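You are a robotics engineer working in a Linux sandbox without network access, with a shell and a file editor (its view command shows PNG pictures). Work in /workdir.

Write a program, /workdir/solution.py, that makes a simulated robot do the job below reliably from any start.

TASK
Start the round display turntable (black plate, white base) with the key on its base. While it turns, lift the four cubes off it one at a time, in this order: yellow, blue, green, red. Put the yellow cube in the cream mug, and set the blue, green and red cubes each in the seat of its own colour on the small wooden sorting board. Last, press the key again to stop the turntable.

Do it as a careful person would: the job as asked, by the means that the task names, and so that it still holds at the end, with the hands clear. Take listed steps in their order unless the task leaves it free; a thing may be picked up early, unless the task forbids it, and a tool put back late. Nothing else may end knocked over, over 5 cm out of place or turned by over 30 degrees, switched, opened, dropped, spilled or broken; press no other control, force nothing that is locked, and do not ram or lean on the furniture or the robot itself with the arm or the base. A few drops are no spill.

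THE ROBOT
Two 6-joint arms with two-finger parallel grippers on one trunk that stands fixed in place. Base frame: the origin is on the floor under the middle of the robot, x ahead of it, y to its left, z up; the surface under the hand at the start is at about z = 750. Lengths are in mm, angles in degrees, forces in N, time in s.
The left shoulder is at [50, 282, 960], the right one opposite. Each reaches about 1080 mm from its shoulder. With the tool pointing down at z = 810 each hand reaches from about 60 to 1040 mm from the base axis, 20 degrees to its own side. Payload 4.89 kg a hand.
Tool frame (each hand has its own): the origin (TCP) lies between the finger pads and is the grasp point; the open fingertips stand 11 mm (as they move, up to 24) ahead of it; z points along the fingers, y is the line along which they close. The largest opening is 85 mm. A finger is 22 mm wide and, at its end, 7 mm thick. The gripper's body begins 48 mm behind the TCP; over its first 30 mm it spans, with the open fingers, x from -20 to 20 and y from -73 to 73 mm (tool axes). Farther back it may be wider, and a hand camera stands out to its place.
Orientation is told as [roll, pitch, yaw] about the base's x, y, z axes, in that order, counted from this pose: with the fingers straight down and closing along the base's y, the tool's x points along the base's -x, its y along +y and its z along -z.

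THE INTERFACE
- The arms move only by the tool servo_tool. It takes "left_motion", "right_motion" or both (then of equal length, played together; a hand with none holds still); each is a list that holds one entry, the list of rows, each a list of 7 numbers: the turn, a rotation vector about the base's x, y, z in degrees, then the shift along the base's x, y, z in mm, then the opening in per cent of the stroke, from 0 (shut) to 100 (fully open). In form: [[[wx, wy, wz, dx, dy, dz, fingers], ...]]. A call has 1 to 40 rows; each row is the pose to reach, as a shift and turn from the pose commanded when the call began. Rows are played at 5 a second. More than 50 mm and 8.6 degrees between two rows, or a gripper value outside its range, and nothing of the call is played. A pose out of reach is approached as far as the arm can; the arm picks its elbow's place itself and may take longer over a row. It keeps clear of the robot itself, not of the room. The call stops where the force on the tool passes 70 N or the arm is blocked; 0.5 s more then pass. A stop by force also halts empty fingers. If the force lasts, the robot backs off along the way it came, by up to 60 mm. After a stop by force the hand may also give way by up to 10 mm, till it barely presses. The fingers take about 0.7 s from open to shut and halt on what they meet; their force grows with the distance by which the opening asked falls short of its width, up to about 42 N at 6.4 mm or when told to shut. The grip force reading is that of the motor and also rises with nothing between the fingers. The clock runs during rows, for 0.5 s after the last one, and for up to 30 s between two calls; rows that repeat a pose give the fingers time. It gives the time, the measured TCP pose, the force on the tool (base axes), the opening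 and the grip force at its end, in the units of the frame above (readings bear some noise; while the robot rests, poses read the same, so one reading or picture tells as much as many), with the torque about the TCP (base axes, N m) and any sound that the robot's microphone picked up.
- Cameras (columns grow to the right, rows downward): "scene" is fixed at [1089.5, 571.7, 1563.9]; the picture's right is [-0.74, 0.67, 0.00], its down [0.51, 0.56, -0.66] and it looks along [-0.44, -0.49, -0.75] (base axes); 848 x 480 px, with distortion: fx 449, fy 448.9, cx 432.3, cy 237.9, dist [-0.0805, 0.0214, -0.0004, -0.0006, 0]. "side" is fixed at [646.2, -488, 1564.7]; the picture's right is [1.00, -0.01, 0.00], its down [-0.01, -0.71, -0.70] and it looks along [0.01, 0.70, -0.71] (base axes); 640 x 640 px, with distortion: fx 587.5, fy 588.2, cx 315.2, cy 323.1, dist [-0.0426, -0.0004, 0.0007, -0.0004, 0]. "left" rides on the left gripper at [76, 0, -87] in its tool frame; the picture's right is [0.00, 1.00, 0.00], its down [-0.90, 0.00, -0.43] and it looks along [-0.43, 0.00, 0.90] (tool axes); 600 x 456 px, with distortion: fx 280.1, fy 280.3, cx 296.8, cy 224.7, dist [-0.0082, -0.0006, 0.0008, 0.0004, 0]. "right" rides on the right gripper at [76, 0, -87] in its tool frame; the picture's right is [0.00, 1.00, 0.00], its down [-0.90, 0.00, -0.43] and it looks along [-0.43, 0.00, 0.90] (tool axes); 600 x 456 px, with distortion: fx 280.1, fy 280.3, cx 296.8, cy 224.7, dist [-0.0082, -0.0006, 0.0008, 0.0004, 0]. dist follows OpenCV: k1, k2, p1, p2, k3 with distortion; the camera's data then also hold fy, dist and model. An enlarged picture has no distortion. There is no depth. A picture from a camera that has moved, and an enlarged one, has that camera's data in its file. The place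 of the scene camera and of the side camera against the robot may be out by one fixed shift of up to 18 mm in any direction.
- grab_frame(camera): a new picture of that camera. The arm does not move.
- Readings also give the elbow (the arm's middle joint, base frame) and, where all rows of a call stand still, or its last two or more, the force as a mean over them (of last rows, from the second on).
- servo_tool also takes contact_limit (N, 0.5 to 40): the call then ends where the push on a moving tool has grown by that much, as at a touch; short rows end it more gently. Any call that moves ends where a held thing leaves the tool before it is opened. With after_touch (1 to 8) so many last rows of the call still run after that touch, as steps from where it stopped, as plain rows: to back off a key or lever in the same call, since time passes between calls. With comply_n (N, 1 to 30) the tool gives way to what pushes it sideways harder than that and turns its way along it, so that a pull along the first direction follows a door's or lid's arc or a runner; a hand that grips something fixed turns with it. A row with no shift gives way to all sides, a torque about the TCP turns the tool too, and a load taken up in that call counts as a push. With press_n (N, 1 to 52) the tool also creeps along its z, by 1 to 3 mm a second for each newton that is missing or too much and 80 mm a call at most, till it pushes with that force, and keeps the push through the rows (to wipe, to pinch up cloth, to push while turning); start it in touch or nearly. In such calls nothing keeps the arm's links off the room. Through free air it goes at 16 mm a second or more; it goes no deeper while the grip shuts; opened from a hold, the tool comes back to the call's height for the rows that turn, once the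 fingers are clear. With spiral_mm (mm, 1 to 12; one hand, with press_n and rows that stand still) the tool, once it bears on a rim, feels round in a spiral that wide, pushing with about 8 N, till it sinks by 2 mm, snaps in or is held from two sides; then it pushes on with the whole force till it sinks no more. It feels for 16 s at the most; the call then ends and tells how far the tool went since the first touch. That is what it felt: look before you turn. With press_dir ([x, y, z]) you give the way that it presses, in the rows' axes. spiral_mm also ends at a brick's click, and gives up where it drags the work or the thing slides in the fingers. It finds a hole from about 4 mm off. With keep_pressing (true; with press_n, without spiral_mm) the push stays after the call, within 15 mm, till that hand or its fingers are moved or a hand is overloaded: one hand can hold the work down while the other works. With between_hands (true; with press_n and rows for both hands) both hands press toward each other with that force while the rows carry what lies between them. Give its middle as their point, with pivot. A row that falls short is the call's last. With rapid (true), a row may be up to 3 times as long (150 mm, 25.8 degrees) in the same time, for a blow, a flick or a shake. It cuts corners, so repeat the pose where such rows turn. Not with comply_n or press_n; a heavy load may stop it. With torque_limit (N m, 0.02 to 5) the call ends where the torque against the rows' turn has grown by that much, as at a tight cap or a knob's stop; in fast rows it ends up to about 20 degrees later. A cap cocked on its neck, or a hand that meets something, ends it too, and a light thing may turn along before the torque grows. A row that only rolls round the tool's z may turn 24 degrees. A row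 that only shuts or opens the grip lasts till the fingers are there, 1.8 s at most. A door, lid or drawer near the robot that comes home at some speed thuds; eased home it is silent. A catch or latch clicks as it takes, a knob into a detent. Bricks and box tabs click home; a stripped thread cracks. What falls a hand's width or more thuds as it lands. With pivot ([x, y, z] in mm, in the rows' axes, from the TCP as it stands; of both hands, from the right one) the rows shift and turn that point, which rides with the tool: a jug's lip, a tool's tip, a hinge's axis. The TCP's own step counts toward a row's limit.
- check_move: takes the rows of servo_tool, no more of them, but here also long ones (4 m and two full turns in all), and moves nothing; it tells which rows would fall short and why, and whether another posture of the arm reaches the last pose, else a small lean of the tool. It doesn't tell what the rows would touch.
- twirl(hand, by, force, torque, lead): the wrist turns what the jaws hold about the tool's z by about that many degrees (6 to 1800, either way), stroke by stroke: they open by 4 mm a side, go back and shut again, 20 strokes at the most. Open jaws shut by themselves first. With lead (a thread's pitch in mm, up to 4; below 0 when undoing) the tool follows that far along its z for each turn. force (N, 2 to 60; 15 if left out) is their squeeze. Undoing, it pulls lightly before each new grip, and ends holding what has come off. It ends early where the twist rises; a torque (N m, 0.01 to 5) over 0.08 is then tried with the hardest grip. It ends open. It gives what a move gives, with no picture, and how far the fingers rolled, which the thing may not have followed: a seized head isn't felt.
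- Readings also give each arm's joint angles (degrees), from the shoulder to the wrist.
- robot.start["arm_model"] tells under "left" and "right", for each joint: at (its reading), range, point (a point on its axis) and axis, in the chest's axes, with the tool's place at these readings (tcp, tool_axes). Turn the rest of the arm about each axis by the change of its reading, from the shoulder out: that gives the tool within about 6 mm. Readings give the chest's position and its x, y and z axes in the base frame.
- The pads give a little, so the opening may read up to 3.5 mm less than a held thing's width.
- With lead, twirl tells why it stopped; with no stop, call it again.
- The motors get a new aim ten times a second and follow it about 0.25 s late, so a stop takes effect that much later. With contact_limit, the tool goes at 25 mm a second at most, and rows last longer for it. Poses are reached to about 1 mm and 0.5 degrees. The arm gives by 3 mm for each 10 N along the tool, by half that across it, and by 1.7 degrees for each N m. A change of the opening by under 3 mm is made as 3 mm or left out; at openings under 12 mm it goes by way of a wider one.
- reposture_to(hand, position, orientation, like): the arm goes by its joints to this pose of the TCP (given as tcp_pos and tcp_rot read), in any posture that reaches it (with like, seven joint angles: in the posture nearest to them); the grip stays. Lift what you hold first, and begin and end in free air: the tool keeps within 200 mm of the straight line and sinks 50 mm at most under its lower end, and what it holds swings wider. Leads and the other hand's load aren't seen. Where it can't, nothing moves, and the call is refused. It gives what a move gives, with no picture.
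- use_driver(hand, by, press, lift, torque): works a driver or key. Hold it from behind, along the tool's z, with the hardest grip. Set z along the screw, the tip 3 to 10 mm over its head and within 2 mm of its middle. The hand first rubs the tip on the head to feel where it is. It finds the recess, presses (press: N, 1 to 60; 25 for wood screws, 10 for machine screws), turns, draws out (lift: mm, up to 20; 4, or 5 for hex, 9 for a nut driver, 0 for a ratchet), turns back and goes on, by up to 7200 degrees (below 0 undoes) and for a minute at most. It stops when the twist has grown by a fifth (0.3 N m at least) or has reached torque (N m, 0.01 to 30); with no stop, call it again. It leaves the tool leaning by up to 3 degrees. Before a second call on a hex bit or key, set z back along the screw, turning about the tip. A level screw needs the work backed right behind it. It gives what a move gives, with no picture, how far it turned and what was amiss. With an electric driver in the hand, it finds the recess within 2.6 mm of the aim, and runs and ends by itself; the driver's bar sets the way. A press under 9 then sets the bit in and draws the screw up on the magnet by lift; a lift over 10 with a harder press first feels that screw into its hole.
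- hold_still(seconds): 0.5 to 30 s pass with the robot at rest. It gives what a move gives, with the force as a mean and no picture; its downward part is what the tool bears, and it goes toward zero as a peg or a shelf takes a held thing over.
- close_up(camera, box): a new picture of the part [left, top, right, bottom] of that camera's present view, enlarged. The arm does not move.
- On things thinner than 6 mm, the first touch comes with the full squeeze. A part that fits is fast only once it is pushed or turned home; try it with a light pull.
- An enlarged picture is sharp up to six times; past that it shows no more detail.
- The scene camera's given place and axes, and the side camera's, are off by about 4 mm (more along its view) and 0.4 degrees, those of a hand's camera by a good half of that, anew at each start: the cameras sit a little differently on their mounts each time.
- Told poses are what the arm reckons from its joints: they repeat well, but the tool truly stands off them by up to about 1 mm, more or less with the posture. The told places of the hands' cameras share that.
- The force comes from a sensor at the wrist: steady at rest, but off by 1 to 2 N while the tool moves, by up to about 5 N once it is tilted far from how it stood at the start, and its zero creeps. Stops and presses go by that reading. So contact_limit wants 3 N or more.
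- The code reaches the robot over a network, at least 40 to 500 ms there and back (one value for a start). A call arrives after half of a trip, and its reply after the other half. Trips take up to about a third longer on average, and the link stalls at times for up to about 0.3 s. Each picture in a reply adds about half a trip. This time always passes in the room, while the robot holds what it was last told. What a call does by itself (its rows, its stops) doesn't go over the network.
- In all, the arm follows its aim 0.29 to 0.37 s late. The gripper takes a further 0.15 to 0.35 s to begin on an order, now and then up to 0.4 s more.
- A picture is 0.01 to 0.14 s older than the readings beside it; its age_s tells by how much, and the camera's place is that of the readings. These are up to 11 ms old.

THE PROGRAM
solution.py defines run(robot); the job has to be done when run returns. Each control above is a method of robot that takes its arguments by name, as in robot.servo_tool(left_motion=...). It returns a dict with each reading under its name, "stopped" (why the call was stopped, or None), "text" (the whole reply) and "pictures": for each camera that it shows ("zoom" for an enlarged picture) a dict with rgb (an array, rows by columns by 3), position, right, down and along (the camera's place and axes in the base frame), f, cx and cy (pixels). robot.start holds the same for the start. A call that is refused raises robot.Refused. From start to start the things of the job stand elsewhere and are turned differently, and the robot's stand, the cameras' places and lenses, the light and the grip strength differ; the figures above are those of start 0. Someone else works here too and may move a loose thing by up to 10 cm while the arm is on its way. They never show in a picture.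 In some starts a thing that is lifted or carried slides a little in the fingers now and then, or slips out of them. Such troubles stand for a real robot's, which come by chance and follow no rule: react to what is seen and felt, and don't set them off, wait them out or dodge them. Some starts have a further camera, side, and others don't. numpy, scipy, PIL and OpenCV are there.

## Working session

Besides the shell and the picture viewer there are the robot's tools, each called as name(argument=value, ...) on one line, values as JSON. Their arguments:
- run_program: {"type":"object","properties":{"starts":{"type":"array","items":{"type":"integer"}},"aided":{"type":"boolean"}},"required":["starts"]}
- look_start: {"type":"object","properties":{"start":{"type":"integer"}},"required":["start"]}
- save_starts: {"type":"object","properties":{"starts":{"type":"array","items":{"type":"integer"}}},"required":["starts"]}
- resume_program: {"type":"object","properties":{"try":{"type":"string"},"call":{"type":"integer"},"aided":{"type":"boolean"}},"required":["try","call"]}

Start 0 reads:
time: 0.0
left_tcp_pos: [498.9, 255.3, 1089.5]
left_tcp_rot: [-0.1, 0.0, 0.1]
left_contact_force: [0.0, 0.0, 0.0]
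left_moment: [0.0, 0.0, 0.0]
left_finger_gap: 85.3
left_grip_force: 0.1
left_joint angles: [3.9, -5.3, 0.0, 102.9, 97.6, 89.9, 4.0]
left_elbow: [20.1, 415.9, 1383.1]
right_tcp_pos: [549.2, -112.8, 1127.2]
right_tcp_rot: [0.0, 0.0, 0.0]
right_contact_force: [0.0, 0.0, 0.0]
right_moment: [0.0, 0.0, 0.0]
right_finger_gap: 85.3
right_grip_force: 0.1
right_joint angles: [18.7, 9.5, 0.0, 82.0, 91.5, 90.0, 18.7]
right_elbow: [124.2, -390.9, 1378.8]
chest position: [0.0, -0.0, 960.2]
chest axes: [[1.0, 0.0002, 0.0], [-0.0002, 1.0, 0.0], [0.0, 0.0, 1.0]]
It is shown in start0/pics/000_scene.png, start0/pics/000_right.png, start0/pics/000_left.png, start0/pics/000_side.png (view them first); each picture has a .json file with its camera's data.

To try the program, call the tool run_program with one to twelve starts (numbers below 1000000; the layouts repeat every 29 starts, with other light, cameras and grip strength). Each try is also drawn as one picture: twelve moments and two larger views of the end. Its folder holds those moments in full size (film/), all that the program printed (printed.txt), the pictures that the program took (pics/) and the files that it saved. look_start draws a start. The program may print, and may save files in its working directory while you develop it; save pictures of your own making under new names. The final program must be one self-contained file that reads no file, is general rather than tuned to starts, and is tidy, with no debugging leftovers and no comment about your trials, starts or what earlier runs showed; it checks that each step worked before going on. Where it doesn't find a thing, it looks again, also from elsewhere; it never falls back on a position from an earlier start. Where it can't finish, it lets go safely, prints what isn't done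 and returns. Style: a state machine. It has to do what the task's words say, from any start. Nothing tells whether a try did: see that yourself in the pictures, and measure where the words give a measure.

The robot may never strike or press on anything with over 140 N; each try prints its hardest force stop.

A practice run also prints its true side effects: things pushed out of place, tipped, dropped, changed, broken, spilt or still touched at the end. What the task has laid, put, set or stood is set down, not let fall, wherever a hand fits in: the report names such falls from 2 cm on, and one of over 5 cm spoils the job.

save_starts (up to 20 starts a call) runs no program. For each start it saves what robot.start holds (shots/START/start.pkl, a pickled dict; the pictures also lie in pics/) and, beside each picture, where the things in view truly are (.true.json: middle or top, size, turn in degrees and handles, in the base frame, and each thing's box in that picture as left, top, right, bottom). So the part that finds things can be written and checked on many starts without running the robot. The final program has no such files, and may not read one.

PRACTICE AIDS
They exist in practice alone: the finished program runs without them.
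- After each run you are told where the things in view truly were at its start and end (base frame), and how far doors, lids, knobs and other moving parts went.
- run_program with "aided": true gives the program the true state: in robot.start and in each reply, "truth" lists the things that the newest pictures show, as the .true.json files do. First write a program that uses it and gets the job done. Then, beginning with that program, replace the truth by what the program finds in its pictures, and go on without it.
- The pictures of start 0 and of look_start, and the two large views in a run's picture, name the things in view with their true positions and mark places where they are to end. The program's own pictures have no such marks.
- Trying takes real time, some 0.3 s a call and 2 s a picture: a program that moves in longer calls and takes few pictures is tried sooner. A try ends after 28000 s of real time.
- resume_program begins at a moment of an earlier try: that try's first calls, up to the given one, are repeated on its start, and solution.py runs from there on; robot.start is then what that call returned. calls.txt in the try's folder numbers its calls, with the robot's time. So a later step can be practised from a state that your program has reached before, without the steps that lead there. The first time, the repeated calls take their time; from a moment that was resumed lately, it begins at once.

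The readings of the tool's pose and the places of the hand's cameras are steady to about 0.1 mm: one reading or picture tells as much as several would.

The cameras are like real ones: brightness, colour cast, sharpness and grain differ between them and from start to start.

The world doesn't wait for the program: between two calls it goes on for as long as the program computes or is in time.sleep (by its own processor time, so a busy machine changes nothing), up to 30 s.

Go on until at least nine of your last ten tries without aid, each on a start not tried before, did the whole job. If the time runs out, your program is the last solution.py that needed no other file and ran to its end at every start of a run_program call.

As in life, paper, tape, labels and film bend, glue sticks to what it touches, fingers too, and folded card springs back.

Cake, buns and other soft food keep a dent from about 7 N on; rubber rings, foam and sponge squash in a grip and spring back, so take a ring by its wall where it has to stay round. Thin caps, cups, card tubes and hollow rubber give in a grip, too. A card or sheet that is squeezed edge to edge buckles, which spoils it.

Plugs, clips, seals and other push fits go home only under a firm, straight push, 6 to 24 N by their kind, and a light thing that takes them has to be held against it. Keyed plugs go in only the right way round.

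```bash
cd /workdir; ls -laR . | head -50; for f in start0/pics/*.json; do echo $f; cat $f; echo; done; nproc; free -g; python3 -c "import cv2, scipy, numpy; print(cv2.__version__, scipy.__version__, numpy.__version__)"
```

```text
.:
total 16
drwxr-xr-x  4 agent agent 4096 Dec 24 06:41 .
drwxr-xr-x 22 root  root  4096 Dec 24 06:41 ..
drwxr-xr-x  2 agent agent 4096 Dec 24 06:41 pics
drwxr-xr-x  3 agent agent 4096 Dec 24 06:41 start0

./pics:
total 8
drwxr-xr-x 2 agent agent 4096 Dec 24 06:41 .
drwxr-xr-x 4 agent agent 4096 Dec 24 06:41 ..

./start0:
total 12
drwxr-xr-x 3 agent agent 4096 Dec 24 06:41 .
drwxr-xr-x 4 agent agent 4096 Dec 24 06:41 ..
drwxr-xr-x 2 agent agent 4096 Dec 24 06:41 pics

./start0/pics:
total 1852
drwxr-xr-x 2 agent agent   4096 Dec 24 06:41 .
drwxr-xr-x 3 agent agent   4096 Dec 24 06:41 ..
-rw-r--r-- 1 agent agent    269 Jan  1  1970 000_left.json
-rw-r--r-- 1 agent agent 358994 Jan  1  1970 000_left.png
-rw-r--r-- 1 agent agent    272 Jan  1  1970 000_right.json
-rw-r--r-- 1 agent agent 365444 Jan  1  1970 000_right.png
-rw-r--r-- 1 agent agent    276 Jan  1  1970 000_scene.json
-rw-r--r-- 1 agent agent 572707 Jan  1  1970 000_scene.png
-rw-r--r-- 1 agent agent    277 Jan  1  1970 000_side.json
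-rw-r--r-- 1 agent agent 569297 Jan  1  1970 000_side.png
start0/pics/000_left.json
{"position": [424.0, 254.9, 1176.7], "right": [-0.001, 1.0, -0.0004], "down": [0.9027, 0.0011, 0.4303], "along": [0.4303, 0.0, -0.9027], "f": 280.1, "cx": 296.8, "cy": 224.7, "fy": 280.3, "dist": [-0.0082, -0.0006, 0.0008, 0.0004, 0], "model": "radial", "age_s": 0.033}
start0/pics/000_right.json
{"position": [473.6, -113.2, 1213.4], "right": [-0.0008, 1.0, 0.0008], "down": [0.9024, 0.0003, 0.4309], "along": [0.4309, 0.001, -0.9024], "f": 280.1, "cx": 296.8, "cy": 224.7, "fy": 280.3, "dist": [-0.0082, -0.0006, 0.0008, 0.0004, 0], "model": "radial", "age_s": 0.042}
start0/pics/000_scene.json
{"position": [1089.5, 571.7, 1563.9], "right": [-0.7408, 0.6717, 0.0], "down": [0.5069, 0.559, -0.6562], "along": [-0.4408, -0.4861, -0.7546], "f": 449.0, "cx": 432.3, "cy": 237.9, "fy": 448.9, "dist": [-0.0805, 0.0214, -0.0004, -0.0006, 0], "model": "radial", "age_s": 0.044}
start0/pics/000_side.json
{"position": [646.2, -488.0, 1564.7], "right": [0.9999, -0.0117, 0.0], "down": [-0.0083, -0.7118, -0.7024], "along": [0.0082, 0.7023, -0.7118], "f": 587.5, "cx": 315.2, "cy": 323.1, "fy": 588.2, "dist": [-0.0426, -0.0004, 0.0007, -0.0004, 0], "model": "radial", "age_s": 0.025}
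2
               total        used        free      shared  buff/cache   available
Mem:               3           0           3           0           0           3
Swap:              0           0           0
4.12.0 1.16.1 2.3.5
```

View /workdir/start0/pics/000_scene.png

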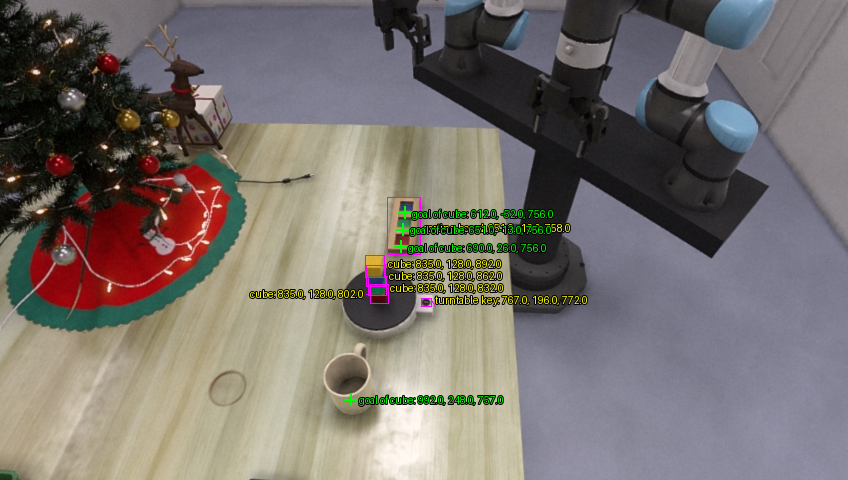

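View /workdir/start0/pics/000_right.png

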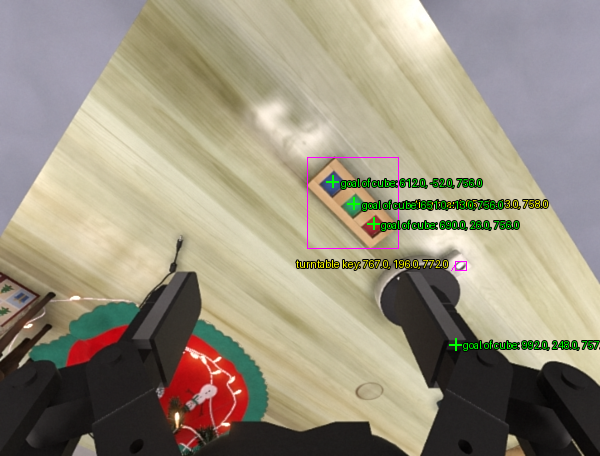

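View /workdir/start0/pics/000_left.png

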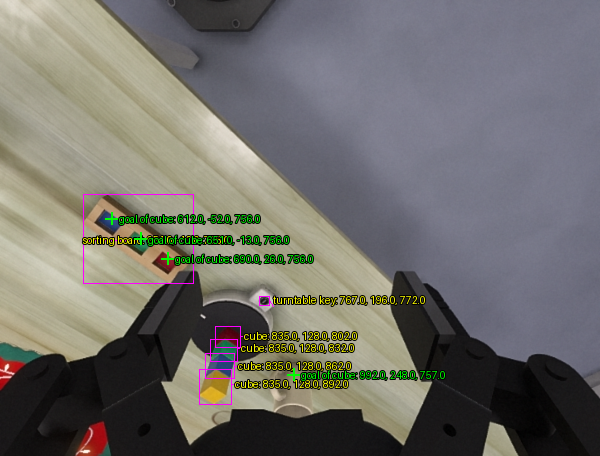

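View /workdir/start0/pics/000_side.png

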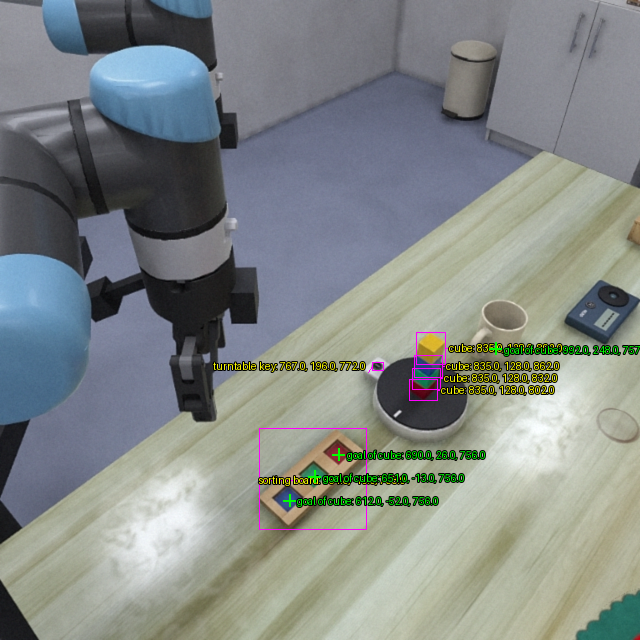

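save_starts(starts=[0,1,2,3,4,5,6,7,8,9,10,11,12,13,14,15,16,17,18,19])

```text
shots/0: start.pkl, pics/000_scene.true.json, pics/000_right.true.json, pics/000_left.true.json, pics/000_side.true.json
shots/1: start.pkl, pics/000_scene.true.json, pics/000_right.true.json, pics/000_left.true.json, pics/000_side.true.json
shots/2: start.pkl, pics/000_scene.true.json, pics/000_right.true.json, pics/000_left.true.json, pics/000_side.true.json
shots/3: start.pkl, pics/000_scene.true.json, pics/000_right.true.json, pics/000_left.true.json, pics/000_side.true.json
shots/4: start.pkl, pics/000_scene.true.json, pics/000_right.true.json, pics/000_left.true.json, pics/000_side.true.json
shots/5: start.pkl, pics/000_scene.true.json, pics/000_right.true.json, pics/000_left.true.json, pics/000_side.true.json
shots/6: start.pkl, pics/000_scene.true.json, pics/000_right.true.json, pics/000_left.true.json, pics/000_side.true.json
shots/7: start.pkl, pics/000_scene.true.json, pics/000_right.true.json, pics/000_left.true.json, pics/000_side.true.json
shots/8: start.pkl, pics/000_scene.true.json, pics/000_right.true.json, pics/000_left.true.json, pics/000_side.true.json
shots/9: start.pkl, pics/000_scene.true.json, pics/000_right.true.json, pics/000_left.true.json, pics/000_side.true.json
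shots/10: start.pkl, pics/000_scene.true.json, pics/000_right.true.json, pics/000_left.true.json, pics/000_side.true.json
shots/11: start.pkl, pics/000_scene.true.json, pics/000_right.true.json, pics/000_left.true.json, pics/000_side.true.json
shots/12: start.pkl, pics/000_scene.true.json, pics/000_right.true.json, pics/000_left.true.json, pics/000_side.true.json
shots/13: start.pkl, pics/000_scene.true.json, pics/000_right.true.json, pics/000_left.true.json, pics/000_side.true.json
shots/14: start.pkl, pics/000_scene.true.json, pics/000_right.true.json, pics/000_left.true.json, pics/000_side.true.json
shots/15: start.pkl, pics/000_scene.true.json, pics/000_right.true.json, pics/000_left.true.json, pics/000_side.true.json
shots/16: start.pkl, pics/000_scene.true.json, pics/000_right.true.json, pics/000_left.true.json, pics/000_side.true.json
shots/17: start.pkl, pics/000_scene.true.json, pics/000_right.true.json, pics/000_left.true.json, pics/000_side.true.json
shots/18: start.pkl, pics/000_scene.true.json, pics/000_right.true.json, pics/000_left.true.json, pics/000_side.true.json
shots/19: start.pkl, pics/000_scene.true.json, pics/000_right.true.json, pics/000_left.true.json, pics/000_side.true.json
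```

```bash
cd /workdir; ls -R shots | head -40
```

```text
shots:
0
1
10
11
12
13
14
15
16
17
18
19
2
3
4
5
6
7
8
9

shots/0:
pics
start.pkl

shots/0/pics:
000_left.json
000_left.png
000_left.true.json
000_right.json
000_right.png
000_right.true.json
000_scene.json
000_scene.png
000_scene.true.json
000_side.json
000_side.png
000_side.true.json
```

```bash
cd /workdir; cat shots/0/pics/000_scene.true.json; echo; python3 -c "
import pickle
s=pickle.load(open('shots/0/start.pkl','rb'))
for k,v in s.items():
    if k=='pictures':
        for c,p in v.items(): print(c,{a:(b if a!='rgb' else b.shape) for a,b in p.items()})
    else: print(k,':',v)
"
```

```text
{"time_s": 0.0, "things": [{"name": "turntable key", "centre": [767.0, 196.0, 772.0], "handles": [[767.0, 196.0, 774.0]], "moves": "slides", "axis": [0.0, 0.0, -1.0], "now": -0.0, "shut_open": [0.0, 2.0], "box": [421, 298, 431, 306]}, {"name": "cube", "centre": [835.0, 128.0, 892.0], "size": [30.0, 30.0, 30.0], "yaw": -135.0, "tilt": 0, "foot_top_z": [877.0, 907.0], "box": [365, 255, 384, 277]}, {"name": "cocoa mug", "top": [992.0, 248.0, 757.0], "size": [51.0, 51.0], "yaw": -145.0}, {"name": "cube", "centre": [835.0, 128.0, 862.0], "size": [30.0, 30.0, 30.0], "yaw": -135.0, "tilt": 0, "foot_top_z": [847.0, 877.0], "box": [366, 265, 385, 286]}, {"name": "blue seat of the sorting board", "top": [612.0, -52.0, 756.0], "size": [34.0, 34.0], "yaw": -135.0}, {"name": "cube", "centre": [835.0, 128.0, 832.0], "size": [30.0, 30.0, 30.0], "yaw": -135.0, "tilt": 0, "foot_top_z": [817.0, 847.0], "box": [368, 277, 386, 295]}, {"name": "green seat of the sorting board", "top": [651.0, -13.0, 756.0], "size": [34.0, 34.0], "yaw": -135.0}, {"name": "cube", "centre": [835.0, 128.0, 802.0], "size": [30.0, 30.0, 30.0], "yaw": -135.0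, "tilt": 0, "foot_top_z": [787.0, 817.0], "box": [370, 284, 388, 303]}, {"name": "red seat of the sorting board", "top": [690.0, 26.0, 756.0], "size": [34.0, 34.0], "yaw": -135.0}, {"name": "sorting board", "centre": [651.0, -13.0, 758.0], "size": [170.0, 64.0, 16.0], "yaw": -135.0, "tilt": 0, "foot_top_z": [750.0, 766.0], "box": [387, 197, 420, 254]}]}
stopped : None
text : time: 0.0
left_tcp_pos: [498.9, 255.3, 1089.5]
left_tcp_rot: [-0.1, 0.0, 0.1]
left_contact_force: [0.0, 0.0, 0.0]
left_moment: [0.0, 0.0, 0.0]
left_finger_gap: 85.3
left_grip_force: 0.1
left_joint angles: [3.9, -5.3, 0.0, 102.9, 97.6, 89.9, 4.0]
left_elbow: [20.1, 415.9, 1383.1]
right_tcp_pos: [549.2, -112.8, 1127.2]
right_tcp_rot: [0.0, 0.0, 0.0]
right_contact_force: [0.0, 0.0, 0.0]
right_moment: [0.0, 0.0, 0.0]
right_finger_gap: 85.3
right_grip_force: 0.1
right_joint angles: [18.7, 9.5, 0.0, 82.0, 91.5, 90.0, 18.7]
right_elbow: [124.2, -390.9, 1378.8]
chest position: [0.0, -0.0, 960.2]
chest axes: [[1.0, 0.0002, 0.0], [-0.0002, 1.0, 0.0], [0.0, 0.0, 1.0]]
time : 0.0
left_tcp_pos : [498.9, 255.3, 1089.5]
left_tcp_rot : [-0.1, 0.0, 0.1]
left_contact_force : [0.0, 0.0, 0.0]
left_moment : [0.0, 0.0, 0.0]
left_finger_gap : 85.3
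left_grip_force : 0.1
left_joint angles : [3.9, -5.3, 0.0, 102.9, 97.6, 89.9, 4.0]
left_elbow : [20.1, 415.9, 1383.1]
right_tcp_pos : [549.2, -112.8, 1127.2]
right_tcp_rot : [0.0, 0.0, 0.0]
right_contact_force : [0.0, 0.0, 0.0]
right_moment : [0.0, 0.0, 0.0]
right_finger_gap : 85.3
right_grip_force : 0.1
right_joint angles : [18.7, 9.5, 0.0, 82.0, 91.5, 90.0, 18.7]
right_elbow : [124.2, -390.9, 1378.8]
chest position : [0.0, -0.0, 960.2]
chest axes : [[1.0, 0.0002, 0.0], [-0.0002, 1.0, 0.0], [0.0, 0.0, 1.0]]
scene {'position': array([1089.5,  571.7, 1563.9]), 'right': array([-0.7408,  0.6717,  0.    ]), 'down': array([ 0.5069,  0.559 , -0.6562]), 'along': array([-0.4408, -0.4861, -0.7546]), 'f': 449.0, 'cx': 432.3, 'cy': 237.9, 'fy': 448.9, 'dist': array([-0.0805,  0.0214, -0.0004, -0.0006,  0.    ]), 'model': 'radial', 'age_s': 0.044, 'rgb': (480, 848, 3)}
right {'position': array([ 473.6, -113.2, 1213.4]), 'right': array([-8.e-04,  1.e+00,  8.e-04]), 'down': array([9.024e-01, 3.000e-04, 4.309e-01]), 'along': array([ 0.4309,  0.001 , -0.9024]), 'f': 280.1, 'cx': 296.8, 'cy': 224.7, 'fy': 280.3, 'dist': array([-0.0082, -0.0006,  0.0008,  0.0004,  0.    ]), 'model': 'radial', 'age_s': 0.042, 'rgb': (456, 600, 3)}
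left {'position': array([ 424. ,  254.9, 1176.7]), 'right': array([-1.e-03,  1.e+00, -4.e-04]), 'down': array([0.9027, 0.0011, 0.4303]), 'along': array([ 0.4303,  0.    , -0.9027]), 'f': 280.1, 'cx': 296.8, 'cy': 224.7, 'fy': 280.3, 'dist': array([-0.0082, -0.0006,  0.0008,  0.0004,  0.    ]), 'model': 'radial', 'age_s': 0.033, 'rgb': (456, 600, 3)}
side {'position': array([ 646.2, -488. , 1564.7]), 'right': array([ 0.9999, -0.0117,  0.    ]), 'down': array([-0.0083, -0.7118, -0.7024]), 'along': array([ 0.0082,  0.7023, -0.7118]), 'f': 587.5, 'cx': 315.2, 'cy': 323.1, 'fy': 588.2, 'dist': array([-0.0426, -0.0004,  0.0007, -0.0004,  0.    ]), 'model': 'radial', 'age_s': 0.025, 'rgb': (640, 640, 3)}
arm_model : {'left': {'at': [3.93, -5.31, 0.0, 102.87, 97.55, 89.95, 3.97], 'range': [[-170.0, 170.0], [-95.0, 112.0], [0.0, 0.0], [2.0, 164.0], [-66.0, 273.0], [-170.0, 170.0], [-175.0, 175.0]], 'point': [[60.0, 420.0, 0.0], [50.5, 282.3, 0.0], [50.5, 282.3, 0.0], [20.3, 415.7, 423.2], [408.0, 389.1, 371.6], [399.3, 262.4, 371.6], [499.0, 255.4, 271.6]], 'axis': [[0.0, 0.0, -1.0], [0.0685, 0.9976, 0.0], [0.0, 0.0, 0.0], [0.0685, 0.9976, 0.0], [-0.0685, -0.9976, 0.0], [0.9977, -0.0685, -0.0002], [0.0002, 0.0009, 1.0]], 'slides': [False, False, False, False, False, False, False], 'tcp': [499.0, 255.3, 129.5], 'tool_axes': [[-1.0, -0.0008, 0.0002], [-0.0008, 1.0, -0.0009], [-0.0002, -0.0009, -1.0]]}, 'right': {'at': [18.69, 9.46, 0.0, 82.01, 91.48, 89.99, 18.67], 'range': [[-170.0, 170.0], [-95.0, 112.0], [0.0, 0.0], [2.0, 164.0], [-66.0, 273.0], [-170.0, 170.0], [-175.0, 175.0]], 'point': [[60.0, -420.0, 0.0], [15.8, -289.3, 0.0], [15.8, -289.3, 0.0], [123.9, -391.0, 419.2], [495.1, -265.4, 409.2], [454.4, -145.1, 409.2], [549.2, -113.0, 309.2]], 'axis': [[0.0, 0.0, 1.0], [-0.3204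, 0.9473, 0.0], [0.0, 0.0, 0.0], [-0.3204, 0.9473, 0.0], [0.3204, -0.9473, 0.0], [-0.9473, -0.3204, -0.0002], [0.0001, 0.0003, -1.0]], 'slides': [False, False, False, False, False, False, False], 'tcp': [549.2, -113.0, 167.1], 'tool_axes': [[-1.0, -0.0004, -0.0001], [-0.0004, 1.0, 0.0003], [0.0001, 0.0003, -1.0]]}}
```

```bash
cd /workdir; mkdir -p dev; cat > dev/mont.py <<'E'
import sys, cv2, numpy as np
def mont(files, out, cols, scale=1.0, labels=None):
    ims=[cv2.imread(f) if isinstance(f,str) else f for f in files]
    ims=[cv2.resize(i,None,fx=scale,fy=scale,interpolation=cv2.INTER_AREA if scale<1 else cv2.INTER_CUBIC) for i in ims]
    h=max(i.shape[0] for i in ims); w=max(i.shape[1] for i in ims)
    rows=(len(ims)+cols-1)//cols
    M=np.zeros((rows*h,cols*w,3),np.uint8)
    for k,i in enumerate(ims):
        r,c=divmod(k,cols); M[r*h:r*h+i.shape[0],c*w:c*w+i.shape[1]]=i
        if labels: cv2.putText(M,str(labels[k]),(c*w+5,r*h+22),0,0.7,(0,255,255),2)
    cv2.imwrite(out,M)
E
cd dev; python3 -c "
from mont import mont
for a in range(0,20,6):
    r=list(range(a,min(a+6,20)))
    mont([f'../shots/{i}/pics/000_scene.png' for i in r],f'scene{a}.png',2,1,r)
"
```

```text
(no output)
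```

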